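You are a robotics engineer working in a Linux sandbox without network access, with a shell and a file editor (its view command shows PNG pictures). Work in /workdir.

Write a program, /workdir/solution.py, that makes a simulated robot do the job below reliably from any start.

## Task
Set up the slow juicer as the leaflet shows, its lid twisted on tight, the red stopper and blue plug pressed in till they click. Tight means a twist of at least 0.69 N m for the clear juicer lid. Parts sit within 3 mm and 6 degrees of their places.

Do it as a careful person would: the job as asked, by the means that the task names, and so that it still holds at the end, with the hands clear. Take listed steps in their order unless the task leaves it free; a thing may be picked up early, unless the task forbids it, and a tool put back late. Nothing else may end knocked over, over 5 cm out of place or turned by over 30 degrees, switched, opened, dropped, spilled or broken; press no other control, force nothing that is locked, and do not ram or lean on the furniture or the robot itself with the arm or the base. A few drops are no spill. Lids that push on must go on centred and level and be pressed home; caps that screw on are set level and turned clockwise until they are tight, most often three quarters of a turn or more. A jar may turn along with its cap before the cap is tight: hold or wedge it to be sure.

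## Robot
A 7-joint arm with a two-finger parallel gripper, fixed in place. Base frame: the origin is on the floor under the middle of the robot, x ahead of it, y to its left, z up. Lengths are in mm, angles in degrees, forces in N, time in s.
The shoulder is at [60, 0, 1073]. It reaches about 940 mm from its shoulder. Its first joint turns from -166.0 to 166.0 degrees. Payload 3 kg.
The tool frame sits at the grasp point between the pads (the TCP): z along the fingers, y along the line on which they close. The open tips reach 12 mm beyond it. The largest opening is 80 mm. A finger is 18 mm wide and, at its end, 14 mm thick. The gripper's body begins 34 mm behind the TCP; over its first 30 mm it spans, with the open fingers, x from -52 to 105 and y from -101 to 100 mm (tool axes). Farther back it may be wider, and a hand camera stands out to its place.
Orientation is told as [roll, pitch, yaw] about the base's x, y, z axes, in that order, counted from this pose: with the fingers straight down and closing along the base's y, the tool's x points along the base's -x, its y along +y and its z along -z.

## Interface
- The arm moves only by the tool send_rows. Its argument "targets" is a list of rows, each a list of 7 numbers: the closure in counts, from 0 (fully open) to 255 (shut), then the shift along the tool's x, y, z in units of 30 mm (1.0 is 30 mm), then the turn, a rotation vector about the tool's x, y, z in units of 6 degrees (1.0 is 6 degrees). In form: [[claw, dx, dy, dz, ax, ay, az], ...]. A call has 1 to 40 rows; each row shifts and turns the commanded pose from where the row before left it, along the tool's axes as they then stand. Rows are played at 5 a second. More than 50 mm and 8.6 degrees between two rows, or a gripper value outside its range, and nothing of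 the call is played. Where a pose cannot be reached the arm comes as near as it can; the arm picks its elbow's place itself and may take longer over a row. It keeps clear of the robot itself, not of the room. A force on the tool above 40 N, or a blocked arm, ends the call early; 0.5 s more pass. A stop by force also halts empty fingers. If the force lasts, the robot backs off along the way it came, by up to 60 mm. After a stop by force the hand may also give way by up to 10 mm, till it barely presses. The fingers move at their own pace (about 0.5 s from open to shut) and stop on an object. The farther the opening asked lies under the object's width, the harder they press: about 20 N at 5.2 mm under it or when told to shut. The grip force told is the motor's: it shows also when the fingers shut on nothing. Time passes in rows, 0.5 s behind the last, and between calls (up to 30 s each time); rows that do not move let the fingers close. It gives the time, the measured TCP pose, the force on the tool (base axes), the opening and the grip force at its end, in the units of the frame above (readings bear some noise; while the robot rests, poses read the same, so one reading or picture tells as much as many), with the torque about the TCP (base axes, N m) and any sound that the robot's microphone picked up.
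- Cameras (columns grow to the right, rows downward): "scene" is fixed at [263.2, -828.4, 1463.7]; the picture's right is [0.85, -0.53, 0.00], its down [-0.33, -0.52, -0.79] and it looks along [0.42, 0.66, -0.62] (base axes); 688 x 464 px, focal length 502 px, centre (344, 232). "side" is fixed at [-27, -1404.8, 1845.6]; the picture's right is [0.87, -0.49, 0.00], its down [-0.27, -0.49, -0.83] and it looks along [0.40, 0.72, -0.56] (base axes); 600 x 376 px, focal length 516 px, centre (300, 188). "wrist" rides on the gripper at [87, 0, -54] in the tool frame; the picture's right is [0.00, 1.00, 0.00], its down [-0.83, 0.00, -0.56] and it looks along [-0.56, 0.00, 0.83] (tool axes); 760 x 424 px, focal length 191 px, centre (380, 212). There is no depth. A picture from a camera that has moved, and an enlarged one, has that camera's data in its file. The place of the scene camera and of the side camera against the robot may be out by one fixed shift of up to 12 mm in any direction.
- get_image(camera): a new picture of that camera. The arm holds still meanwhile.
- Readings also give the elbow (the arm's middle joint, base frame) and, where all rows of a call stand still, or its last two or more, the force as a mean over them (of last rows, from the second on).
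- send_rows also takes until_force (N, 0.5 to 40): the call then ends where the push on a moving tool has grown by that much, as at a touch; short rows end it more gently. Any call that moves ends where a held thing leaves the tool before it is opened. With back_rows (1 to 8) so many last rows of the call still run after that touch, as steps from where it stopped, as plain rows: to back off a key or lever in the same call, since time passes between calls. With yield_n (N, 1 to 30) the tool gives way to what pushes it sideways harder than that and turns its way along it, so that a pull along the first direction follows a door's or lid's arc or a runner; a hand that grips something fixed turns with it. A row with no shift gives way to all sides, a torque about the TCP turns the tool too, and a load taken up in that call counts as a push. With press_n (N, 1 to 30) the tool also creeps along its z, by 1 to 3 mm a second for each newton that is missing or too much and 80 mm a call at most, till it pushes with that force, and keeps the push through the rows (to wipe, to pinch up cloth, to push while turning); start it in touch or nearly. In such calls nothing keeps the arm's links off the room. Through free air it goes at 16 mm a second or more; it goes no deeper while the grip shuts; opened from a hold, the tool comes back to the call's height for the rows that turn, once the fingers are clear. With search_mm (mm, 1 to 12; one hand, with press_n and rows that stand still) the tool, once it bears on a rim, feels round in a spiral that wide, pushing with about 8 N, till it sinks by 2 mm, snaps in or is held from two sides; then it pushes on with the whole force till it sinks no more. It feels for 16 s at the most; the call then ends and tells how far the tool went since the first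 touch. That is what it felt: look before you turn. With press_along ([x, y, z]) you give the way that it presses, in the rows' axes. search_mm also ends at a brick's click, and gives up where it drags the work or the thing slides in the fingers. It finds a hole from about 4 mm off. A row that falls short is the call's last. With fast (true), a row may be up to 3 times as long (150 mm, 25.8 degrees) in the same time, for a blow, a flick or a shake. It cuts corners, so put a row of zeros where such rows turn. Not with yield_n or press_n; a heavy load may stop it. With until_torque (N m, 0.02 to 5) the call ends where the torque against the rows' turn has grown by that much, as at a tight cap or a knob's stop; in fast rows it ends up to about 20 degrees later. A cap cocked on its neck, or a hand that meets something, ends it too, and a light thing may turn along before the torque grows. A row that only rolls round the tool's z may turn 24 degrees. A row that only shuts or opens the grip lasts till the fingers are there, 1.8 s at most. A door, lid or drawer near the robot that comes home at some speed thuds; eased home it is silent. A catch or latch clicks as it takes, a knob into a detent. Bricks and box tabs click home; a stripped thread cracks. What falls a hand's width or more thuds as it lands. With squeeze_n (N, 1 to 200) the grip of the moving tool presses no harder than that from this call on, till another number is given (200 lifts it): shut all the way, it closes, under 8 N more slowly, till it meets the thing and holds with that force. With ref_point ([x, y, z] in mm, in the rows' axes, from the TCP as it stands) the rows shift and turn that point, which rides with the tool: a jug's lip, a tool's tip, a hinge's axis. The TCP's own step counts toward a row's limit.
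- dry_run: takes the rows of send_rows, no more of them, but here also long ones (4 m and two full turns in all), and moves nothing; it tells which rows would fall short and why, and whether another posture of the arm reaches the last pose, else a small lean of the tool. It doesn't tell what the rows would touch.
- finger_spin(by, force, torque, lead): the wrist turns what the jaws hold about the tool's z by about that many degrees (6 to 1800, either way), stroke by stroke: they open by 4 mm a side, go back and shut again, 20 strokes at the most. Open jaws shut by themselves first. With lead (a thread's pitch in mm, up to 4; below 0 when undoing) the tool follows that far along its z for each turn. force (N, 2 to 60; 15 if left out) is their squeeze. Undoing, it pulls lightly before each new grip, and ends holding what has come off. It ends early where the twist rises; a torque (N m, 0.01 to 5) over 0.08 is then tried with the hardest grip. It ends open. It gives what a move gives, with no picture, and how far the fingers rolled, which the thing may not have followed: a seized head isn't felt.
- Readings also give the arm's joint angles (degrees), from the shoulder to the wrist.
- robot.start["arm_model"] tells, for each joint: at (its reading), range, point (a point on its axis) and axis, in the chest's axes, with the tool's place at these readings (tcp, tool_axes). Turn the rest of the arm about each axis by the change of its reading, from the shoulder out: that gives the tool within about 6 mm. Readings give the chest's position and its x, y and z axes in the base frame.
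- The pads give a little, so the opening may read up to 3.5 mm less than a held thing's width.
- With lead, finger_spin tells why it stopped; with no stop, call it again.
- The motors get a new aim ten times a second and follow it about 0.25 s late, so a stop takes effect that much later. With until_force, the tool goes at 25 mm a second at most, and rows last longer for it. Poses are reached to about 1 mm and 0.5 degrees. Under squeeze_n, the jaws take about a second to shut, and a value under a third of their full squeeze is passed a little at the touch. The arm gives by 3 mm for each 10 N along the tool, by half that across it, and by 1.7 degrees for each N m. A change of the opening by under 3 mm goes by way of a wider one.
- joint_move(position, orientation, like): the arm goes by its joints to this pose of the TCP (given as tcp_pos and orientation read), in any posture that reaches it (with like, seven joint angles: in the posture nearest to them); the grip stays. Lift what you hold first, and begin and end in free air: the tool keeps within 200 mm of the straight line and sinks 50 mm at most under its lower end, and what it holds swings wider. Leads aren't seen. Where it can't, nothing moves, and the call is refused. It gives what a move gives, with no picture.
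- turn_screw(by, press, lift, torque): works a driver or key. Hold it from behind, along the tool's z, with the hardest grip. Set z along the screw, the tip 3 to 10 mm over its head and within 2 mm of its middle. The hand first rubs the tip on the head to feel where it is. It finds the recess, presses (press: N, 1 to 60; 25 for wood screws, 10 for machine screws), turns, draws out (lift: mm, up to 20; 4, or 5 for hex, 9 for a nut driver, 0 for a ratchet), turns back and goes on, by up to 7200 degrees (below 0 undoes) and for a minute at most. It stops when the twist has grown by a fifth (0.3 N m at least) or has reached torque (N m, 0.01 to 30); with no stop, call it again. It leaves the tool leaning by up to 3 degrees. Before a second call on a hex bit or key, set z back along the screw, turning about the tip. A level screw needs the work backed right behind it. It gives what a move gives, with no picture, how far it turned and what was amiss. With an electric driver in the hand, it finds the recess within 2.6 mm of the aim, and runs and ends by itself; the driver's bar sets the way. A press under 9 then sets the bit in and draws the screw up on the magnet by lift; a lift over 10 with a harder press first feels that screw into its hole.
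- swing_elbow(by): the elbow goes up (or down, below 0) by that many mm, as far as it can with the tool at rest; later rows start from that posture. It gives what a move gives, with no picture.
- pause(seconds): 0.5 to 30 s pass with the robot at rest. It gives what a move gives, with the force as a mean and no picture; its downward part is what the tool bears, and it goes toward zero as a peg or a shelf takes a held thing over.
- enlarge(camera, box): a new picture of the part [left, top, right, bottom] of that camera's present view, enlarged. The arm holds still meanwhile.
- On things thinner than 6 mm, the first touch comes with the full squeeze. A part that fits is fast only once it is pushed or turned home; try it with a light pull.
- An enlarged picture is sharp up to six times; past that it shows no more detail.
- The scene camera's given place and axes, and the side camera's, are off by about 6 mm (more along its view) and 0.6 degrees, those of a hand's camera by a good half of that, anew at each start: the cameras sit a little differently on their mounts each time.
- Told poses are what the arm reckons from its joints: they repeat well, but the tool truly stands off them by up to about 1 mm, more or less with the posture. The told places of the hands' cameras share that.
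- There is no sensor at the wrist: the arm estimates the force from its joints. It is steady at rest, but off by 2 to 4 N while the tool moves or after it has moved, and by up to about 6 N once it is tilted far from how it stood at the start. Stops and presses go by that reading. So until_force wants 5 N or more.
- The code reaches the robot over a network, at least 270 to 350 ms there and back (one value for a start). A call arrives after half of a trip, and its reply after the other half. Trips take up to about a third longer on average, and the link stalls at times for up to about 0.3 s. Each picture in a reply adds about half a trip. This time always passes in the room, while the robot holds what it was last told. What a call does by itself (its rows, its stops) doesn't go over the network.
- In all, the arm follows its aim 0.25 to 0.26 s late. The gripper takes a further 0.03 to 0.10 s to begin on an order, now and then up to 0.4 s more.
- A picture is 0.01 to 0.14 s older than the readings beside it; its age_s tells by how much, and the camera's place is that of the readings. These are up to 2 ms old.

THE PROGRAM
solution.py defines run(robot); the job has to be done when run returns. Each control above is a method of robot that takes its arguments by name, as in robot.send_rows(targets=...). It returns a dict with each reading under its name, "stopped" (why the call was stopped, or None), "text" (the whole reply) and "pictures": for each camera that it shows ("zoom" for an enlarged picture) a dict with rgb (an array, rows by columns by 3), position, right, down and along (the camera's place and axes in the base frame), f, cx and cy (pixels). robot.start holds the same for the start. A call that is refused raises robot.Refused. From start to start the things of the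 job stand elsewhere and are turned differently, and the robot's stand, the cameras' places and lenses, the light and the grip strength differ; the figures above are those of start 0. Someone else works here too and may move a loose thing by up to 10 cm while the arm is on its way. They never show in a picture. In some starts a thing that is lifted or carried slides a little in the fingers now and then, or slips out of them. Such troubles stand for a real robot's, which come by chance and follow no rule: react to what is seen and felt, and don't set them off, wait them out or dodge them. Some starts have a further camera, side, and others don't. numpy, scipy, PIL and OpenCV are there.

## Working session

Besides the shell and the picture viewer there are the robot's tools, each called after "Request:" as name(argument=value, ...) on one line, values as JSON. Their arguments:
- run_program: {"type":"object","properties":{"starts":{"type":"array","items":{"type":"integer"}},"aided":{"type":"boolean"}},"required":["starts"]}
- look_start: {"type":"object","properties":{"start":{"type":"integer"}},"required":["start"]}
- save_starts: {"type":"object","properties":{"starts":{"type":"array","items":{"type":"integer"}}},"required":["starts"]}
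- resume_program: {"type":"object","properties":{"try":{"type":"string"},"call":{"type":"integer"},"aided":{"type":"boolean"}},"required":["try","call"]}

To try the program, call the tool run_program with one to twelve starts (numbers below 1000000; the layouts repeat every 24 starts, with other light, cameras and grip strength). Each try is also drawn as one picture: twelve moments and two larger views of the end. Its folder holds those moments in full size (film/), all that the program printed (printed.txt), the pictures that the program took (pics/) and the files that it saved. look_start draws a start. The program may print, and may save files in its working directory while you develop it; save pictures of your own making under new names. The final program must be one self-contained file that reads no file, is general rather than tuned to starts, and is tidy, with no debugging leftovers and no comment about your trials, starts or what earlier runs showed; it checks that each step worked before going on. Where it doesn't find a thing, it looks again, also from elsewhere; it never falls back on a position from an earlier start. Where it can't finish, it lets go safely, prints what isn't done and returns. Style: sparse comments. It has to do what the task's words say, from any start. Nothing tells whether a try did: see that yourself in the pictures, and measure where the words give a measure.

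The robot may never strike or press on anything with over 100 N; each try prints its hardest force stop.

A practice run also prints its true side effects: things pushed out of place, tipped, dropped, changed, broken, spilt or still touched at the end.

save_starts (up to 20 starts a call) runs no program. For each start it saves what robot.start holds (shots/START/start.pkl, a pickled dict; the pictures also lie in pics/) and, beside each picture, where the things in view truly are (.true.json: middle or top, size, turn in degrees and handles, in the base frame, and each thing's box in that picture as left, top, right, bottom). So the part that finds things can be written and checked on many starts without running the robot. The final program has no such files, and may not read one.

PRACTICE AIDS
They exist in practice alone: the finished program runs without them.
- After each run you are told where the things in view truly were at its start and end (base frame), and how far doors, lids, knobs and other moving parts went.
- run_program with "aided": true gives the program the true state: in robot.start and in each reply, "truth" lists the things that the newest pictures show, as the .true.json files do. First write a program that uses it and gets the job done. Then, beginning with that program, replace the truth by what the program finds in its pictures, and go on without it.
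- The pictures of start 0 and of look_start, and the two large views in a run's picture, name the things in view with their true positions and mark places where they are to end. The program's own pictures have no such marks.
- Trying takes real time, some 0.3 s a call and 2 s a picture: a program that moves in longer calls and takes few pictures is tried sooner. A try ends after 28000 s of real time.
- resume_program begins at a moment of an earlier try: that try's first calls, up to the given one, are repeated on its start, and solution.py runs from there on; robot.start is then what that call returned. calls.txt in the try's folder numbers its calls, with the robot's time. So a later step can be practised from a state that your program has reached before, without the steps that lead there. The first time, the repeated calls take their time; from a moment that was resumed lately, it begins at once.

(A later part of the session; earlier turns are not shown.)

```bash
cd /workdir/dev; cat h_job.py
```

```text
# ---------------------------------------------------------------- the job

FINDING_ORDER = ["brush", "hopper", "sieve", "strainer", "auger", "seal", "plug", "stopper", "wiper", "lid", "drum",
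                 "pulp beaker", "pusher", "juice beaker"]
LID_TRAVEL = 2.3
# torque to stop at (N m), degrees a row, rows; quick strokes get more twist out of a weak grip
LID_STROKES = ((0.88, 5, 23), (0.82, 5, 9), (0.76, 5, 9)) + ((0.72, 10, 6),) * 5
PROBES = ((0, 0), (2.5, 0), (-2.5, 0), (0, 2.5), (0, -2.5), (5, 0), (-5, 0))


class Trouble(Exception):
    """A step did not go as planned and may be tried again."""


class Stuck(Exception):
    """The job cannot go on."""


def facing(point, distance, yaw, lean=(0, 0), off=15):
    """A tool pose whose camera sees a point from a distance, off degrees from the way of the fingers."""
    tool = aimed((0, 0, 0), yaw, lean)
    ray = np.array([-np.sin(np.radians(off)), 0, np.cos(np.radians(off))])
    return moved(tool, point - tool[:3, :3] @ (distance * ray + MOUNT[:3, 3]))


def around(shape, pose, margin):
    cloud = apply(pose, shape.hull)
    return (cloud[:, None] + margin * np.vstack([np.eye(3), -np.eye(3)])).reshape(-1, 3)


def mismatch(shape, a, b):
    """How many mm and degrees two poses of a shape differ by; a round shape's spin does not count."""
    spin = abs(wrap(heading((inv(a) @ b)[:3, 0]), shape.period)) if shape.period else 0
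    return norm(apply(a, shape.middle) - apply(b, shape.middle)), max(angle(a[:3, 2], b[:3, 2]), spin)


class Eyes:
    """Moves the hand about the bench and keeps track of what is where."""

    def __init__(self, robot):
        self.robot, self.arm, self.bench = robot, Arm(robot), None
        self.loose, self.held, self.in_hand, self.touched = list(PARTS), None, None, False
        self.last_seen, self.clues, self.unfound, self.handled, self.dropped = {}, [], [], set(), set()

    def look(self, points=None):
        view = self.arm.look(points)
        view.hand = [(hand_shape(self.arm.width), self.arm.tool)]
        dbg_meta(self, view)  #D
        return view

    def look_wide(self):
        view = View(self.robot.get_image(camera="wrist")["pictures"]["wrist"], self.arm.tool, self.arm.mount)
        view.screens = view.hand = [(hand_shape(self.arm.width), self.arm.tool)]
        return view

    def travel(self, goal):
        load = self.held and (SHAPES[self.held], self.in_hand)
        arrived = self.arm.follow(plan_route(self.arm.tool, goal, Room(self.bench, self.held), self.arm.width, load))
        dbg("  travel err", dbg_pose(self.arm.tool, goal), "strain", float(strain(goal)), "elbow", np.array(self.arm.reply["elbow"]) - posture(self.arm.tool)[5], self.arm.reply["joint angles"])  #D
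        if not arrived or norm(self.arm.tool[:3, 3] - goal[:3, 3]) > 8:
            raise Trouble("the arm did not get where it was sent")

    def approach(self, goal, slack=2.5):
        """Goes slowly to a pose among the parts."""
        if self.arm.feel(goal, 5, 9, slack) > slack + 1:
            raise Trouble("the hand met something on its way")

    def overlook(self, x, y=-100, height=330, yaw=0, points=None):
        """A picture of the bench from above a place in the base's frame."""
        place = apply(self.bench.base, (np.clip(x, -430, 430), y, height))
        self.travel(within_reach(aimed(place, heading(self.bench.base[:3, 1]) + yaw), 22))
        self.arm.straighten()
        return self.look(points)

    def spot_base(self):
        """A first pose of the base, from the start's pictures or else from a look round."""
        pictures = self.robot.start["pictures"]
        sets = [View(pictures["wrist"])], [View(p) for camera, p in pictures.items() if camera != "wrist"]
        for views in sets:
            yield find_base(views), sets[0] + sets[1]
        for way in (0, 45, -45):
            self.arm.go(aimed(apply(turn(EZ, way), (450, 0, 100)) + SHOULDER, way))
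            views = [self.look_wide()]
            yield find_base(views), views

    def learn_bench(self):
        """Finds the base and calibrates the hand camera on it."""
        needed = 0.52
        for fit, wide in self.spot_base():
            dbg("base guess", fit and fit.score)  #D
            if fit is None or fit.score < 0.25:
                continue
            base = fit.pose
            self.bench = Bench(base, find_leaflet(base, wide).pose)
            outward, views = heading(base[:3, 3] - SHOULDER), []
            for yaw, distance, off in ((-95, 300, 12), (0, 260, 35), (95, 300, 12), (180, 300, 4)):
                self.travel(within_reach(facing(apply(base, 60 * EZ), distance, outward + yaw, off=off), 22))
                views.append(self.look(around(BASE, base, 10)))
            for _ in range(2):
                base, mount = calibrate(base, views)
                dbg("base", base[:3, 3], heading(base[:3, 0]), "mount", mount[:3, 3], Fit(BASE, base, views, 1.5).scores)  #D
                if Fit(BASE, base, views, 1.5).score > needed:
                    self.bench.base, self.arm.mount = base, mount
                    return views
            needed -= 0.05
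        raise Stuck("the motor base was not found")

    def survey(self):
        views = []
        for x in (-400, -200, 0, 200, 400):
            views.append(self.overlook(x))
            if x == 200:
                fit = find_leaflet(self.bench.base, [self.look_wide()])
                if fit.score > 0.3:
                    self.bench.leaflet = fit.pose
                dbg("leaflet", fit.score, dbg_pose(fit.pose, self.bench.base))  #D
        return views

    def locate(self, name, views, centre=None, half=150, needed=0.55, closer=False):
        """Searches the pictures for a loose part, near a centre or everywhere, and notes its place.

        With closer, a weak find is followed up with enlarged pictures from two sides.
        """
        shape, bench, usual = SHAPES[name], self.bench, PARTS[name].usual
        if centre is None:
            rows = range(-220, 300 if name in self.dropped else 200, 100)
            spots = apply(bench.base, [(x, y, 0) for x in range(-500, 501, 100) for y in rows])
        else:
            spots = centre + bench.tile(half - 50, 100)
        known = bench.parts.get(name, bench.base @ BRUSH_STAND if name == "brush" else None)
        kept = None if known is None else Fit(shape, known, bench.screen(views, name), 3, RESTING)
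        fits = [kept]
        if kept is None or kept.score < 0.55 * usual:
            fits.append(bench.search(name, views, spots, 50))
            if name in self.handled and PARTS[name].host in ("base", *bench.parts):
                fits.append(self.fit_near(name, seat_of(bench, name), views))
            for manner in ("fallen", "perched")[:1 + (name in self.dropped and centre is not None)]:
                if max((f.score for f in fits if f), default=0) < 0.8 * usual:
                    fits.append(bench.search(name, views, spots, 50, manner))
        best = max((f for f in fits if f), default=None,
                   key=lambda f: f.score * (1.25 if f is kept else 1 if f.pose[2, 2] > 0.7 else 0.8))
        dbg("locate", name, [f and round(f.score, 2) for f in fits], best and dbg_pose(best.pose, bench.base))  #D
        if best and best.score > needed * usual:
            bench.parts[name] = best.pose
            return True
        if best and best.score > 0.3 * usual and closer:
            spot = apply(best.pose, shape.middle)
            x, y, _ = bench.local(spot)
            views = [self.overlook(x + dx, np.clip(y, -180, 0), 280, points=around(shape, best.pose, 60))
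                     for dx in (-70, 70)]
            return self.locate(name, views, spot, 50, needed)
        return False

    def find_all(self, views):
        for name in FINDING_ORDER:
            if name not in self.bench.parts:
                self.locate(name, views)
        for v in views[-5:]: dbg_view("survey", v, self.bench.things())  #D

    def lose(self, name, spot, clues=()):
        self.bench.parts.pop(name, None)
        self.last_seen[name], self.clues = spot, list(clues)

    def find(self, name):
        """Looks for a part whose place is not known: near where it was, then everywhere, then from elsewhere."""
        spot, views = self.last_seen.pop(name, None), self.clues
        self.clues = []
        if spot is not None:
            x = np.clip(self.bench.local(spot)[0], -370, 370)
            views += [self.overlook(x - 90), self.overlook(x + 90)]
            if self.locate(name, views, spot, needed=0.75, closer=True):
                return True
        views += self.survey()
        if self.locate(name, views, needed=0.7, closer=True):
            return True
        for other in self.doubtful(views[-5:]):
            if not self.locate(other, views, self.bench.parts[other][:3, 3], needed=0.7):
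                self.lose(other, self.bench.parts[other][:3, 3])
        views += [self.overlook(x, -60, 300, 80 * np.sign(x)) for x in (400, 150, -150, -400)]
        return self.locate(name, views, closer=True)

    def doubtful(self, views):
        """The loose parts that the nearest of the pictures should show where they were noted, but does not."""
        bench, names = self.bench, []
        for name in self.loose:
            if name != "brush" and name in bench.parts:
                aside = [abs(bench.local(v.eye)[0] - bench.local(bench.parts[name][:3, 3])[0]) for v in views]
                if min(aside) < 280:
                    nearest = bench.screen([views[np.argmin(aside)]], name)
                    fit = Fit(SHAPES[name], bench.parts[name], nearest, 3, RESTING)
                    dbg("    check", name, fit.score / PARTS[name].usual, fit.seen[0])  #D
                    if fit.seen[0] > 0.6 and fit.score < 0.55 * PARTS[name].usual:
                        names.append(name)
        return names

    def review(self, name):
        """Looks over a part's surroundings and notes what has been moved since it was last seen."""
        bench = self.bench
        x = bench.local(bench.parts[name][:3, 3])[0]
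        views = [self.overlook(x)]
        doubtful = self.doubtful(views)
        if doubtful:
            views.append(self.overlook(x - 150 * np.sign(x)))
            for other in doubtful:
                self.locate(other, views, bench.parts[other][:3, 3], needed=0.7)
            dbg_view("review", views[0], bench.things())  #D

    def confirm(self, name, views, reach):
        """Refines a loose part's pose, if the newest picture bears it out; some look much alike on their heads."""
        shape, pose = SHAPES[name], self.bench.parts[name]
        standing = name == "brush" and pose[2, 2] > 0.95
        offsets, starts, views = grid(10, 2), [pose], self.bench.screen(views, name)
        for stance in (pose, pose @ shift(z=shape.height) @ turn(EX, 180))[:1 + (name in ("stopper", "plug", "wiper"))]:
            starts.append(moved(stance, offsets[rough_scores(shape, stance, offsets, views[-1:], 1.5).argmax()]))
        fits = [self.bench.settle(shape, Fit(shape, start, views, reach, RESTING if standing else None), views)
                for start in starts]
        fit = max(fits, key=lambda f: f.score * (1.13 if f is fits[0] else 1))
        if standing:
            leaning = Fit(shape, pose, views, 6, springs([1.5, 1.5, 0.3], 4, lever=-shape.middle))
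            fit = leaning if leaning.score > 1.25 * fit.score else fit
        dbg("  confirm", name, fit.scores / PARTS[name].usual, fit.seen, dbg_pose(fit.pose, pose)); dbg_view(name, views[-1], [(shape, fit.pose)])  #D
        if fit.seen[-1] > 0.25 and fit.scores[-1] < 0.62 * PARTS[name].usual:
            self.lose(name, pose[:3, 3], views[-1:])
            self.bench.missed.setdefault(name, []).append(pose)
            raise Trouble(f"the {name} is not where it was")
        spun = best_spin(shape, fit.pose, views[-1:])
        self.bench.parts[name] = spun if turn_between(spun, fit.pose) > 4.5 else fit.pose
        if max(mismatch(shape, self.bench.parts[name], pose)) > 8:
            raise Trouble(f"the {name} has shifted")

    def see_in_hand(self, view):
        """Notes how the held part lies in the fingers, which it may have slid in."""
        shape, tool = SHAPES[self.held], self.arm.tool
        pose, views = tool @ self.in_hand, self.bench.screen([view], self.held)
        lever = tool[:3, 3] - apply(pose, shape.middle)
        kept = Fit(shape, pose, views, 3, springs([2, 0.5, 2], [2, 4, 2], tool[:3, :3], lever))
        offsets, options = grid(18, 2)[:, [0, 2, 1]] @ tool[:3, :3].T, []
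        for tilt in range(-36, 37, 4):
            option = tool @ turn(EY, tilt) @ self.in_hand
            scores = rough_scores(shape, option, offsets, views, 1.5)
            options.append((scores.max(), moved(option, offsets[scores.argmax()])))
        fits = [Fit(shape, option, views, 3, springs([5, 0.7, 5], [3, 8, 3], tool[:3, :3], lever))
                for _, option in sorted(options, key=lambda o: -o[0])[:3]]
        slid = max(fits, key=lambda f: f.score)
        best = slid if slid.score > 1.15 * kept.score + 0.03 else kept
        dbg("  in hand", kept.score, slid.score, best.seen, "tool", inv(tool)[:3, :3] @ (best.pose - pose)[:3, 3], dbg_pose(best.pose, pose), "SLID" * (best is slid))  #D
        self.in_hand = inv(tool) @ respun(shape, best).pose
        dbg('  respun', dbg_pose(tool @ self.in_hand, best.pose))  #D

    def see_brush_tip(self, view):
        """Notes how the brush has slid along itself or, once a touch has told that, swung in the fingers."""
        tool = self.arm.tool
        front = 3.6 * unit(apply(inv(tool @ self.in_hand), view.eye) * [1, 1, 0])
        heights = np.arange(-7.75, 8, 0.5)

        def worth(in_hand):
            rows, columns, _ = view.cells(apply(tool @ in_hand, front + heights[:, None] * EZ))
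            return view.colour("orange")[rows, columns] @ np.sign(heights) / len(heights)
        steps = sorted(np.arange(-25 if self.touched else -42, 25, 0.25), key=abs)
        options = [turn(EY, s) @ self.in_hand if self.touched else self.in_hand @ shift(z=s) for s in steps]
        best = max(options, key=worth)
        dbg("  tip", self.touched, worth(best), dbg_pose(best, self.in_hand))  #D
        if worth(best) > 0.3:
            self.in_hand = best

    def brush_beside_socket(self):
        """True if a look from the side shows the brush's handle in front of its socket."""
        seat = seat_of(self.bench, "brush")
        view = self.look(around(SHAPES["brush"], seat, 10))
        rows, columns, _ = view.cells(apply(seat, np.arange(6, 18)[:, None] * EZ))
        dbg("  beside", view.colour("orange")[rows, columns].mean())  #D
        return view.colour("orange")[rows, columns].mean() > 0.5 and angle(view.eye - seat[:3, 3], EZ) > 28

    def see_host(self, name, view):
        """The small shift of a part's host against its noted pose, as seen from close by."""
        host, bench = PARTS[name].host, self.bench
< truncated lines 277-307 >
...iew(name + " again", views[1], [(shape, fit.pose)])  #D
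        if fit.seen.max() > 0.25 and fit.score < 0.45 * usual:
            self.lose(name, seat[:3, 3], views)
            return False
        if mm > most_mm or degrees > most_degrees:
            bench.parts[name] = fit.pose
            return False
        spin = heading((inv(seat) @ fit.pose)[:3, 0]) if shape.period else 0
        bench.parts[name] = moved(seat, (fit.pose - seat)[:3, 3] * [1, 1, 0]) @ turn(EZ, spin)
        return True


class Job(Eyes):
    """Takes the parts one by one and seats them."""
    lid_tight = False

    def check_grip(self, width):
        if self.arm.width < max(width - 6, 1.2):
            name, self.held = self.held, None
            self.dropped.add(name)
            self.lose(name, self.arm.tool[:3, 3])
            raise Trouble(f"the {name} is not in the fingers")

    def take(self, move):
        name, arm, bench, hold = move.name, self.arm, self.bench, move.hold
        shape, back = SHAPES[name], hold.pose @ shift(z=-45)
        near = bench.parts[name] @ back
        arm.set_claw(move.opening)
        self.travel(within_reach(moved(near, max(BOARD + 150 - near[2, 3], 40) * EZ)))
        views = [self.look(around(shape, bench.parts[name], 40))]
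        self.confirm(name, views, 4)
        bench.failed[name] = [*bench.failed.get(name, ()), bench.parts[name] @ hold.pose]
        self.approach(bench.parts[name] @ back, 6)
        views.append(self.look(around(shape, bench.parts[name], 10)))
        self.confirm(name, views, 3)
        grasp = bench.parts[name] @ hold.pose
        arm.go(grasp @ shift(z=-35))
        self.approach(grasp)
        dbg("  grasp err", dbg_pose(arm.tool, grasp))  #D
        self.in_hand = inv(arm.tool) @ bench.parts[name]
        self.in_hand = shift(y=-(self.in_hand @ hold.pose)[1, 3]) @ self.in_hand
        arm.grip(0)
        if abs(arm.width - hold.width + 1) > 4 or arm.width < 1.2:
            arm.grip(move.opening)
            raise Trouble(f"the fingers did not close well on the {name}")
        self.held, self.touched, arm.heard = name, False, ""
        if move.final:
            self.handled.add(name)
        bench.failed[name].pop()
        arm.go(moved(arm.tool, (20 + PARTS[name].play) * EZ), 12)
        self.check_grip(hold.width)

    def hover(self, move):
        """Brings the held part over its goal, which is chosen anew if the part has slid."""
        name, arm, bench, shape = move.name, self.arm, self.bench, SHAPES[move.name]
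        for _ in range(4):
            above = moved(move.goal, (PARTS[name].entry + PARTS[name].play if move.final else 15) * EZ)
            try:
                self.travel(above @ inv(self.in_hand))
            finally:
                self.check_grip(move.hold.width)
            view = self.look(np.vstack([around(shape, above, 14), around(shape, move.goal, 15)]))
            (self.see_brush_tip if name == "brush" else self.see_in_hand)(view)
            pose = arm.tool @ self.in_hand
            if norm((pose - above)[:2, 3]) < 5 and mismatch(shape, pose, above)[1] < 4:
                return move, self.see_host(name, view) @ move.goal if move.final else move.goal
            hold = Hold(inv(self.in_hand), move.hold.width)
            again = plan_drop(bench, name, hold, None if move.final else [move.goal])
            move = again if again.name else self.way_to_park(hold)
        raise Trouble(f"the {name} does not stay put in the fingers")

    def way_to_park(self, hold):
        spots = open_spots(self.bench, self.held)
        move = plan_drop(self.bench, self.held, hold, spots)
        if not move.name:
            move = plan_drop(self.bench, self.held, hold, laid_down(self.held, spots))
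        if not move.name:
            carried = (self.arm.tool @ self.in_hand)[:3, :3]
            low = (SHAPES[self.held].hull @ carried.T)[:, 2].min()
            move = Move(0, self.held, hold, 80, frame(carried, spots[0][:3, 3] - low * EZ))
        return move

    def insert(self, name, goal, probes):
        """Lowers the held part into its seat, trying to the sides if it bears on something higher up."""
        arm, entry, slack = self.arm, PARTS[name].entry, 12 if name == "brush" else 4.5
        across = turn(EZ, heading(arm.tool[:3, 1]) - 90)[:3, :2]
        for probe in probes:
            end = moved(goal @ inv(self.in_hand), across @ probe)
            over = moved(end, (entry + 5) * EZ)
            arm.go(moved(arm.tool, max(over[2, 3] - arm.tool[2, 3], 0) * EZ), 10)
            arm.go(over, 10)
            left = arm.feel(moved(end, -slack * EZ), 2, 7, 2 * slack) - slack
            dbg("  down", probe, dbg_pose(arm.tool @ self.in_hand, goal))  #D
            if name == "auger" and slack < left < 20:
                left = self.wiggle_down(end)
            if name == "brush" and (left > entry - 5 or left < slack and self.brush_beside_socket()):
                self.in_hand, self.touched = self.in_hand @ shift(z=(entry if left > slack else -2) - left), True
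            elif left < slack or arm.width < 1.2:
                return True
        return False

    def wiggle_down(self, end):
        """Turns the auger to and fro under a light push until its bore takes the shaft; gives the mm still to go."""
        arm = self.arm
        for degrees in (36, -72):
            axis, angles = (arm.tool @ self.in_hand)[:3, 3], np.radians(np.linspace(0, degrees, 19)[1:])
            turns = [twisted(arm.tool, np.r_[0, 0, 0, a * EZ], axis) for a in angles]
            arm.follow(turns, press_n=7, press_along=[float(v) for v in -arm.tool[2, :3]], until_torque=0.25)
            dbg("  wiggle", degrees, arm.tool[2, 3] - end[2, 3])  #D
            if arm.tool[2, 3] < end[2, 3] + 12:
                return arm.feel(moved(arm.tool, (end[2, 3] - 4 - arm.tool[2, 3]) * EZ), 2, 7, 6) - 4
        return arm.tool[2, 3] - end[2, 3]

    def set_in(self, name, goal):
        """Brings a tight part to the mouth of its seat, as a push through the grip would cock it or tip the drum."""
        end = moved(goal @ inv(self.in_hand), PARTS[name].proud * EZ)
        self.arm.go(moved(end, 10 * EZ), 5, until_force=12)
        self.arm.go(end, 1.5, until_force=10)
        dbg("  set in", dbg_pose(self.arm.tool @ self.in_hand, goal))  #D
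        return self.arm.tool[2, 3] < end[2, 3] + 5

    def press_seal(self, seat):
        """Presses the seal flat with both fingertips if it hangs on the shaft."""
        arm, seal = self.arm, self.bench.parts.get("seal")
        if seal is None or norm((seal - seat)[:2, 3]) > 7:
            return False
        end = aimed(apply(seat, 24 * EZ), heading(seat[:3, 3] - SHOULDER))
        arm.set_claw(21)
        self.travel(moved(end, 45 * EZ))
        arm.go(moved(end, 10 * EZ), 5, until_force=9)
        arm.feel(moved(end, -3.5 * EZ), 0.8, 9, 5)
        dbg("  press seal", arm.tool[2, 3] - end[2, 3])  #D
        arm.go(moved(end, 45 * EZ), 10)
        return self.see_seated("seal", seat)

    def press_home(self, name):
        """Presses a stopper in with one fingertip while the other keeps the drum from tipping."""
        arm, bench, seat = self.arm, self.bench, seat_of(self.bench, name)
        top, pairs, home = apply(seat, SHAPES[name].height * EZ), [], False
        for way in (-70, 70):
            rim = apply(bench.parts["drum"] @ turn(EZ, heading(PARTS[name].seat[:3, 3]) + way), (53, 0, 58))
            pairs += [(aimed((top + rim) / 2 + 12 * EZ, heading(rim - top) + flip), norm(rim - top) - 14)
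                      for flip in (-90, 90)]
        room = Room(bench, name)
        end, opening = min(pairs, key=lambda p: strain(p[0]) - room.gaps(p[0][None], p[1])[0, 3:].min() / 20)
        arm.set_claw(opening)
        self.travel(moved(end, 25 * EZ))
        for force in (17, 24, 30):
            if "snap" not in arm.heard:
                arm.go(moved(end, 9 * EZ), 8)
                arm.go(moved(end, -force * EZ), 1, until_force=force)
                home = arm.tool[2, 3] < end[2, 3] + 0.3
                dbg("  click", force, arm.heard, arm.tool[2, 3] - end[2, 3], arm.reply["ft_force"])  #D
                arm.go(moved(end, 9 * EZ), 3)
        arm.go(moved(end, 40 * EZ), 15)
        bench.parts[name] = seat
        if not self.see_seated("drum", seat_of(bench, "drum")):
            self.loose.insert(0, "drum")
        return "snap" in arm.heard or home and self.see_seated(name, seat)

    def release(self, width):
        arm, name = self.arm, self.held
        self.bench.parts[name], self.held = arm.tool @ self.in_hand, None
        arm.grip(width + 8)
        arm.go(arm.tool @ shift(z=-45), 12)

    def put(self, move):
        """Carries out the second half of a move; True if the part now sits in its seat."""
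        name, arm = move.name, self.arm
        for attempt in range(5):
            move, goal = self.hover(move)
            if not move.final:
                arm.feel(moved(goal @ inv(self.in_hand), -4 * EZ), 2, 6, 9)
                break
            done = self.set_in(name, goal) if PARTS[name].proud else self.insert(name, goal, PROBES[:1 + 2 * attempt])
            self.check_grip(move.hold.width)
            if done:
                break
            arm.go(moved(arm.tool, (goal[2, 3] + PARTS[name].entry + 15 - (arm.tool @ self.in_hand)[2, 3]) * EZ), 5)
            if attempt == 3:
                move = self.way_to_park(Hold(inv(self.in_hand), move.hold.width))
        self.check_grip(move.hold.width)
        self.release(move.hold.width)
        if move.final and PARTS[name].clicks:
            self.bench.parts["drum"] = goal @ inv(move.goal) @ self.bench.parts["drum"]
        return move.final and self.finish(name, goal if PARTS[name].clicks else move.goal)

    def finish(self, name, seat):
        """Checks a part that has been let go at its seat and makes it fast; True if all is well."""
        if PARTS[name].clicks:
            standing = "snap" in self.arm.heard or self.see_seated(name, moved(seat, PARTS[name].proud * EZ), 6, 12)
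            return standing and self.press_home(name)
        if name == "seal":
            return self.see_seated(name, seat, 2, 3.5) or self.press_seal(seat)
        seated = self.see_seated(name, seat, 5 if name == "brush" else 3.2)
        if seated and name == "lid":
            self.tighten_lid()
        return seated

    def tighten_lid(self):
        """Turns the lid clockwise by its chute until the wrist feels the twist asked for."""
        arm, lid = self.arm, self.bench.parts["lid"]
        grasp = aimed(apply(lid, 78 * EZ), heading(lid[:3, 3] - SHOULDER) + 165)
        arm.set_claw(66)
        self.travel(grasp @ shift(z=-45))
        self.approach(grasp)
        for stroke, (torque, step, rows) in enumerate(LID_STROKES):
            arm.go(grasp @ turn(EZ, 11 * stroke % 30))
            arm.grip(0, squeeze_n=31)
            arm.nudge(-1.5 * EZ)
            before = arm.tool  #D
            arm.play([(0, 0, 0.02 * step, 0, 0, step)] * rows, until_torque=torque)
            self.lid_tight = "torque" in str(arm.reply["stopped"])
            dbg("  twist", stroke, self.lid_tight, wrap(heading(before[:3, 0]) - heading(arm.tool[:3, 0]) - 150) + 150, arm.heard)  #D
            if self.lid_tight and step > 5:
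                # The hand turns back at a stop from a quick stroke, so that ends with the pads sliding clockwise.
                arm.play([(0, 0, 0, 0, 0, step)] * 4)
            arm.grip(66, squeeze_n=200)
            if self.lid_tight:
                break
        arm.go(arm.tool @ shift(z=-45), 12)
        self.lid_tight &= self.see_seated("lid", moved(lid, -LID_TRAVEL * EZ), 5)
        self.bench.parts.setdefault("lid", moved(lid, -LID_TRAVEL * EZ))

    def recover(self):
        """Frees the hand after a step has failed."""
        arm = self.arm
        with contextlib.suppress(Trouble, self.robot.Refused):
            if self.held:
                self.put(self.way_to_park(Hold(inv(self.in_hand), arm.width + 1)))
        if self.held:
            arm.feel(moved(arm.tool, (TABLE - arm.tool[2, 3]) * EZ), 5, 7, 1)
            self.release(arm.width)
        elif arm.tool[2, 3] < BOARD + 280:
            arm.go(arm.tool @ shift(z=-35), 10, until_force=15)

    def check_beakers(self):
        """Takes beakers and sieve back among the loose parts if something that fell has knocked them aside."""
        for pile in (["juice beaker", "sieve"], ["pulp beaker"]):
            seats = {name: self.bench.parts[name] for name in pile if name not in self.loose}
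            if seats and not self.see_seated(*list(seats.items())[-1]):
                for name, seat in seats.items():
                    self.lose(name, seat[:3, 3])
                self.loose = [name for name in PARTS if name in self.loose or name in seats]
                raise Trouble(f"the {pile[0]} has been knocked")

    def work_on(self, name):
        """Makes one move toward seating a part; True once it is seated."""
        if name not in self.bench.parts:
            if not self.find(name):
                raise Stuck(f"the {name} was not found")
            seat = seat_of(self.bench, name)
            if mismatch(SHAPES[name], self.bench.parts[name], seat)[0] < 8:
                return self.finish(name, seat)
            if self.dropped and "drum" in self.loose:
                self.check_beakers()
        for other in self.loose:
            if other not in [*self.bench.parts, *self.unfound] and not self.find(other):
                self.unfound.append(other)
        self.review(name)
        move = plan_next(self.bench, name, self.loose)
        dbg("MOVE", move.name, move.final, move.cost, move.name and angle(move.hold.pose[:3, 2], -EZ), move.opening, "t", _N[0])  #D
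        if not move.name:
            self.lose(name, self.bench.parts[name][:3, 3])
            raise Trouble(f"the hand cannot get at the {name}")
        self.take(move)
        return self.put(move)

    def set_up(self):
        self.find_all(self.learn_bench() + self.survey())
        tries, reason = dict.fromkeys(PARTS, 0), None
        while self.loose:
            name = self.loose[0]
            tries[name] += 1
            if tries[name] > 12:
                raise Stuck(reason or f"the {name} does not go into its place")
            try:
                reason = None
                if self.work_on(name):
                    self.loose.remove(name)
            except (Trouble, self.robot.Refused) as trouble:
                reason = str(trouble)
                dbg("TROUBLE", trouble, "t", _N[0])  #D
                self.recover()
        self.overlook(0)


def run(robot):
    job = Job(robot)
    try:
        job.set_up()
        print("The juicer is set up." if job.lid_tight else "Not done: the lid did not get tight; all else is set up.")
    except (Stuck, Trouble, robot.Refused) as trouble:
        print(f"Stopped, as {trouble}. Not done: {', '.join(job.loose) or 'moving the hand clear'}.")
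```

```bash
cd /workdir/dev; sed -n 274,318p h_job.py; cat t65.py; grep -n "def respun" -A22 e_fit.py; grep -n "def best_spin" -A16 e_fit.py; grep -n '"wiper"' *.py | grep -v '^t[0-9]' | head -20
```

```text
    def see_host(self, name, view):
        """The small shift of a part's host against its noted pose, as seen from close by."""
        host, bench = PARTS[name].host, self.bench
        shape, pose = (BASE, bench.base) if host == "base" else (SHAPES[host], bench.parts[host])
        bench.screen([view], host, name, also=[(SHAPES[name], self.arm.tool @ self.in_hand)])
        reach, play = (5, 3) if PARTS[name].clicks else (2, 0.3)
        fit = Fit(shape, pose, [view], reach, springs([0.6, 0.6, 0.1], [0.1, 0.1, play]))
        dbg("  host", fit.score, fit.seen, dbg_pose(fit.pose, pose)); dbg_view(name + " hover", view, [(shape, fit.pose), (SHAPES[name], self.arm.tool @ self.in_hand)])  #D
        return fit.pose @ inv(pose)

    def fit_near(self, name, seat, views):
        """The best fit of a part that may also be perched over its seat."""
        shape, options = SHAPES[name], []
        fit = Fit(shape, seat, views, 3, springs(0.7, 5, lever=-shape.middle) if name == "brush" else springs(5, 5))
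        offsets = np.vstack([grid(8, 4) + z * EZ for z in range(0, PARTS[name].entry + 6, 3)])
        for lean in [np.eye(4)] + [turn(axis, tilt) for axis in ring(1, 8) for tilt in (8, 18)]:
            scores = rough_scores(shape, seat @ lean, offsets, views, 2.0)
            options.append((scores.max(), moved(seat @ lean, offsets[scores.argmax()])))
        other = max((Fit(shape, pose, views, 4) for _, pose in sorted(options, key=lambda o: -o[0])[:4]),
                    key=lambda f: f.score)
        return other if other.score > (1.6 if name == "brush" else 1.15) * fit.score else fit

    def see_seated(self, name, seat, most_mm=3.2, most_degrees=5.5):
        """True if a part sits in its seat, looking also from elsewhere if in doubt; its pose is noted as seen."""
        shape, bench, usual = SHAPES[name], self.bench, PARTS[name].usual
        views = bench.screen([self.look(around(shape, seat, 14))], name)
        fit = respun(shape, Fit(shape, seat, views, 3, springs(5, 5)))
        mm, degrees = mismatch(shape, fit.pose, seat)
        dbg("  seated", name, fit.score / usual, fit.seen, dbg_pose(fit.pose, seat)); dbg_view(name + " seated", views[0], [(shape, fit.pose)])  #D
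        if mm > 0.7 * most_mm or degrees > 0.65 * most_degrees or fit.score < 0.75 * usual or name == "brush":
            views.append(self.overlook(1.6 * bench.local(seat[:3, 3])[0], points=around(shape, seat, 25)))
            fit = respun(shape, self.fit_near(name, seat, bench.screen(views, name)))
            mm, degrees = mismatch(shape, fit.pose, seat)
            dbg("  seated again", name, fit.scores / usual, dbg_pose(fit.pose, seat)); dbg_view(name + " again", views[1], [(shape, fit.pose)])  #D
        if fit.seen.max() > 0.25 and fit.score < 0.45 * usual:
            self.lose(name, seat[:3, 3], views)
            return False
        if mm > most_mm or degrees > most_degrees:
            bench.parts[name] = fit.pose
            return False
        spin = heading((inv(seat) @ fit.pose)[:3, 0]) if shape.period else 0
        bench.parts[name] = moved(seat, (fit.pose - seat)[:3, 3] * [1, 1, 0]) @ turn(EZ, spin)
        return True


import sys,json,glob,importlib.util,numpy as np,cv2
spec=importlib.util.spec_from_file_location('s','/workdir/dev/keep/solution_061.py'); S=importlib.util.module_from_spec(spec); spec.loader.exec_module(S)
globals().update(vars(S))
exec(open('x6.py').read().split('RUN,GUESS')[0])
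W=SHAPES['wiper']
def profile(v,p):
    out=[]
    for z in (12,30,46):
      a=np.arange(0,360,0.5)
      pts=apply(p,np.c_[47*np.cos(np.radians(a)),47*np.sin(np.radians(a)),np.full(len(a),z)])
      r,c,ins=v.cells(pts); red=v.colour('red')[r,c]*ins
      for mid in (90,270):
        m=(abs(a-mid)<20)&(red>0.5)
        out.append(round(float(a[m].mean()-mid),1) if 7<m.sum()/2<13 else None)
    return out
for run,x,y,yaw in eval(sys.argv[1]):
  run='061_start%d'%run
  ns=sorted(int(f.split('/')[-1][:3]) for f in glob.glob(f'/workdir/runs/{run}/pics/*zoom.png'))
  base,mount=calibrate(shift(x,y,762)@turn(EZ,yaw),[_loadv(run,n) for n in ns[:4]])
  print(run,base[:3,3],heading(base[:3,0]))
  for n in ns[len(ns)//2:]:
    v=_loadv(run,n,mount); v.screens=[]
    if norm((v.tool-base)[:2,3])>130: continue
    d=respun(SHAPES['drum'],Fit(SHAPES['drum'],base@shift(z=80),[v],3,springs(1,[.3,.3,3])))
    f=respun(W,Fit(W,base@shift(z=86),[v],3,springs(2,2)))
    print(n,'tool z',round(v.tool[2,3]-762),'drum',round(d.score,2),round(heading((inv(base)@d.pose)[:3,0]),1),'wiper',round(f.score,2),round(heading((inv(base)@f.pose)[:3,0]),1),profile(v,frame(base[:3,:3],f.pose[:3,3])),flush=True)
169:def respun(shape, fit):
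170-    """The fit, or a better one with the shape turned a little about its axis."""
171-    spun = best_spin(shape, fit.pose, fit.views, 32)
172-    if turn_between(spun, fit.pose) < 2.5:
173-        return fit
174-    return max(fit, Fit(shape, spun, fit.views, 2, springs(0.7, 1)), key=lambda f: f.score)
175-
176-
177-def with_marks(shape, pose, views):
178-    """The fit of a whole shape, from a pose of its round core."""
179-    return Fit(shape, best_spin(shape, pose, views), views, 3)
180-
181-
182-def find_base(views):
183-    """The base's pose from wide pictures: a big red patch at table height, then its outline."""
184-    best = None
185-    for view in views:
186-        _, _, stats, middles = cv2.connectedComponentsWithStats(np.uint8(view.colour("red") > 0.5))
187-        for k in 1 + np.argsort(-stats[1:, 4])[:4]:
188-            ray = view.pose[:3, :3] @ np.r_[(middles[k] - view.centre) / view.f, 1]
189-            spot = view.eye + ray * (BOARD + 45 - view.eye[2]) / ray[2]
190-            if ray[2] > 0 or norm(spot - SHOULDER) > 1100:
191-                continue
157:def best_spin(shape, pose, views, most=180):
158-    """The pose turned about its own axis, by so many degrees at most, to where the pictures agree best."""
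159-    still = np.zeros((1, 3))
160-
161-    def worth(option):
162-        return sum((v.outlines(shape.marks, option, still, 2.0)[0] + 0.3) * v.hues(shape.marks, option, still)[0][0]
163-                   for v in views)
164-    for step, count in ((4, min(most, shape.period // 2) // 4), (1, 2)) if shape.period else ():
165-        pose = max([pose @ turn(EZ, step * k) for k in sorted(range(-count, count + 1), key=abs)], key=worth)
166-    return pose
167-
168-
169-def respun(shape, fit):
170-    """The fit, or a better one with the shape turned a little about its axis."""
171-    spun = best_spin(shape, fit.pose, fit.views, 32)
172-    if turn_between(spun, fit.pose) < 2.5:
173-        return fit
all.py:348:    "wiper": Shape(tube("white", 44.5, 49.8, 0, 6),
all.py:1053:    "wiper": Part(47.2, 5.3, ((59, 4.5), (59, 7.5)), "drum", (0, 0, 6), 50, 0.6),
all.py:1064:    "wiper": (47.2, 5.3, ((4, 4.5), (4, 7.5))), "strainer": (0, 67, ((6, 2), (6, 7))),
all.py:1070:END_GRIPS = {"stopper": (5, 8), "plug": (5, 8), "wiper": (48,)}
all.py:1412:FINDING_ORDER = ["brush", "hopper", "sieve", "strainer", "auger", "seal", "plug", "stopper", "wiper", "lid", "drum",
all.py:1622:        for stance in (pose, pose @ shift(z=shape.height) @ turn(EX, 180))[:1 + (name in ("stopper", "plug", "wiper"))]:
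c_models.py:40:    "wiper": Shape(tube("white", 44.5, 49.8, 0, 6),
g_plan.py:25:    "wiper": Part(47.2, 5.3, ((59, 4.5), (59, 7.5)), "drum", (0, 0, 6), 50, 0.6),
g_plan.py:36:    "wiper": (47.2, 5.3, ((4, 4.5), (4, 7.5))), "strainer": (0, 67, ((6, 2), (6, 7))),
g_plan.py:42:END_GRIPS = {"stopper": (5, 8), "plug": (5, 8), "wiper": (48,)}
h_job.py:3:FINDING_ORDER = ["brush", "hopper", "sieve", "strainer", "auger", "seal", "plug", "stopper", "wiper", "lid", "drum",
h_job.py:213:        for stance in (pose, pose @ shift(z=shape.height) @ turn(EX, 180))[:1 + (name in ("stopper", "plug", "wiper"))]:
x9.py:18:        if move.name=="drum" or move.name=="wiper" and self.spun:
x9.py:22:        if move.name=="wiper" and move.final and not self.spun:
```

```bash
cd /workdir; ls runs | tail -20; d=$(ls -d runs/*061* | head -1); echo $d; ls $d | head -30
```

```text
058_start71
059_start203
059_start206
059_start209
059_start212
059_start215
059_start218
060_start218
061_start133
061_start134
061_start135
061_start136
061_start137
061_start138
061_start139
061_start144
061_start145
061_start146
061_start147
061_start148
runs/061_start133
calls.txt
film
film.png
pics
printed.txt
solution.py
```

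```bash
cd /workdir/dev; sed -n 195,225p ../runs/061_start146/calls.txt | cut -c1-220; ls ../runs/061_start146/pics | sed -n 1,200p | tr '\n' ' ' | cut -c1-2500; sed -n 36,50p c_models.py; cat x6.py
```

```text
195 456.2 s send_rows
196 457.8 s send_rows
197 463.7 s send_rows
198 464.1 s enlarge
199 465.9 s send_rows
200 467.0 s send_rows
201 475.5 s send_rows
202 476.9 s send_rows
203 478.7 s send_rows
204 479.0 s enlarge
205 482.6 s send_rows
206 483.0 s enlarge
207 487.1 s send_rows
208 487.4 s enlarge
209 490.5 s send_rows
210 490.9 s enlarge
211 492.3 s send_rows
212 494.9 s send_rows
213 496.7 s send_rows
214 498.2 s send_rows
215 502.0 s send_rows
216 502.3 s enlarge
217 504.1 s send_rows
218 505.4 s send_rows
219 512.3 s send_rows
220 514.2 s send_rows
221 519.5 s send_rows
222 520.8 s send_rows
223 522.6 s send_rows
224 524.3 s send_rows
225 524.7 s enlarge
000_scene.json 000_scene.png 000_side.json 000_side.png 000_wrist.json 000_wrist.png 002_zoom.json 002_zoom.png 005_zoom.json 005_zoom.png 008_zoom.json 008_zoom.png 010_zoom.json 010_zoom.png 014_zoom.json 014_zoom.png 017_zoom.json 017_zoom.png 019_zoom.json 019_zoom.png 023_zoom.json 023_zoom.png 024_wrist.json 024_wrist.png 027_zoom.json 027_zoom.png 030_zoom.json 030_zoom.png 033_zoom.json 033_zoom.png 035_zoom.json 035_zoom.png 043_zoom.json 043_zoom.png 051_zoom.json 051_zoom.png 054_zoom.json 054_zoom.png 056_zoom.json 056_zoom.png 059_zoom.json 059_zoom.png 066_zoom.json 066_zoom.png 073_zoom.json 073_zoom.png 076_zoom.json 076_zoom.png 078_zoom.json 078_zoom.png 081_zoom.json 081_zoom.png 083_zoom.json 083_zoom.png 090_zoom.json 090_zoom.png 097_zoom.json 097_zoom.png 101_zoom.json 101_zoom.png 103_zoom.json 103_zoom.png 106_zoom.json 106_zoom.png 113_zoom.json 113_zoom.png 120_zoom.json 120_zoom.png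 122_zoom.json 122_zoom.png 125_zoom.json 125_zoom.png 127_zoom.json 127_zoom.png 134_zoom.json 134_zoom.png 139_zoom.json 139_zoom.png 146_zoom.json 146_zoom.png 148_zoom.json 148_zoom.png 151_zoom.json 151_zoom.png 153_zoom.json 153_zoom.png 160_zoom.json 160_zoom.png 165_zoom.json 165_zoom.png 175_zoom.json 175_zoom.png 179_zoom.json 179_zoom.png 181_zoom.json 181_zoom.png 184_zoom.json 184_zoom.png 190_zoom.json 190_zoom.png 196_zoom.json 196_zoom.png 198_zoom.json 198_zoom.png 201_zoom.json 201_zoom.png 203_zoom.json 203_zoom.png 206_zoom.json 206_zoom.png 212_zoom.json 212_zoom.png 219_zoom.json 219_zoom.png 221_zoom.json 221_zoom.png 223_zoom.json 223_zoom.png 225_zoom.json 225_zoom.png 228_zoom.json 228_zoom.png 234_zoom.json 234_zoom.png 241_zoom.json 241_zoom.png 243_zoom.json 243_zoom.png 245_zoom.json 245_zoom.png 247_zoom.json 247_zoom.png 254_zoom.json 254_zoom.png 263_zoom.json 263_zoom.png 265_zoom.json 265_zoom.png 268_zoom.json 268_zoom.png 270_zoom.json 270_zoom.png 276_zoom.json 276_zoom.png 283_zoom.json 283_zoom.png 292_zoom.json 292_zoom.png 294_zoom.json 294_zoom.png 296_zoom.json 296_zoom.png 299_zoom.json 299_zoom.png 305_zoom.json 305_zoom.png 311_zoom.json 311_zoom.png 313_zoom.json 313_zoom.png 316_zoom.json 316_zoom.png 318_zoom.json 318_zoom.png 324_zoom.json 324_zoom.png 330_zoom.json 330_zoom.png 333_zoom.json 333_zoom.png 335_zoom.json 335_zoom.png 337_zoom.json 337_zoom.png 343_zoom.json 343_zoom.png 347_zoom.json 347_zoom.png 351_zoom.json 351_zoom.png 353_zoom.json 353_zoom.png 355_zoom.json 355_zoom.png 
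    "stopper": plug("red", 4.9, 9),
    "plug": plug("blue", 7.8, 12),
    "seal": Shape(Lathe("yellow", [(11, 0), (16, 0), (17, 0.9), (17, 11), (16, 12), (11, 12), (9.9, 11), (9.9, 0.9)],
                        blunt=(0, 1))),
    "wiper": Shape(tube("white", 44.5, 49.8, 0, 6),
                   Lathe("white", [(44.5, 54), (49.8, 54), (49.8, 64), (45.4, 64), (44.5, 63)], blunt=(3,)),
                   marks=(strut(None, 0), strut("red", 90), strut(None, 180), strut("red", 270)), period=180),
    "strainer": Shape(tube("black", 39.9, 43.7, 60, 76), tube("black", 17.8, 32.9, 0, 4.3),
                      Lathe("gold", [(30.2, 4.3), (32.8, 4.3), (42.9, 60), (40, 60)], blunt=(1, 2, 3)), lying=80),
    "auger": Shape(Lathe("brown", [(0, 0), (23.4, 0), (27, 44), (12, 64), (12, 84), (10, 86), (0, 86)]), lying=85),
    "lid": Shape(tube("black", 55.6, 59.4, 0, 14),
                 Lathe("smoke", [(51, 14), (55, 14), (55, 46.2), (24, 46.2), (24, 95.2), (23, 96), (21, 96), (21, 42.5),
                                 (51, 42.5)], blunt=(0, 1, 5, 8)), lying=122),
    "hopper": Shape(Lathe("red", [(24.5, 0), (28.2, 0), (28.2, 16.8), (45.9, 30), (45.9, 42), (41.9, 42), (41.9, 30),
                                  (26.5, 18), (22, 18), (21, 17), (21, 14), (24.5, 14)], blunt=(8,)), lying=60),
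import glob,json
def _loadv(run,n,mount=MOUNT):
    f=glob.glob(f'/workdir/runs/{run}/pics/{n:03d}_*.png')[0]
    j=json.load(open(f[:-3]+'json')); j['rgb']=cv2.imread(f)[:,:,::-1]
    R=Rotation.from_matrix(np.array([j['right'],j['down'],j['along']]).T).as_matrix()
    return View(j,frame(R,j['position'])@inv(MOUNT),mount)
RUN,GUESS,COUNT='049_start22',shift(543,515,762)@turn(EZ,-45),7
def run(robot):
    job=Job(robot)
    a=job.arm
    a.grip(80); a.go(moved(a.tool,max(0,1080-a.tool[2,3])*EZ))
    ns=sorted(int(f.split('/')[-1][:3]) for f in glob.glob(f'/workdir/runs/{RUN}/pics/*zoom.png'))
    base,a.mount=calibrate(GUESS,[_loadv(RUN,n) for n in ns[:4]])
    job.bench=Bench(base,base@shift(170,240,-12))
    for n in list(PARTS)[:COUNT]:
        job.bench.parts[n]=seat_of(job.bench,n); job.loose.remove(n)
    job.learn_bench=lambda:[]
    try:
        job.set_up(); print("set up",job.lid_tight)
    except (Stuck,Trouble) as t: print("stopped",t,job.loose)
```

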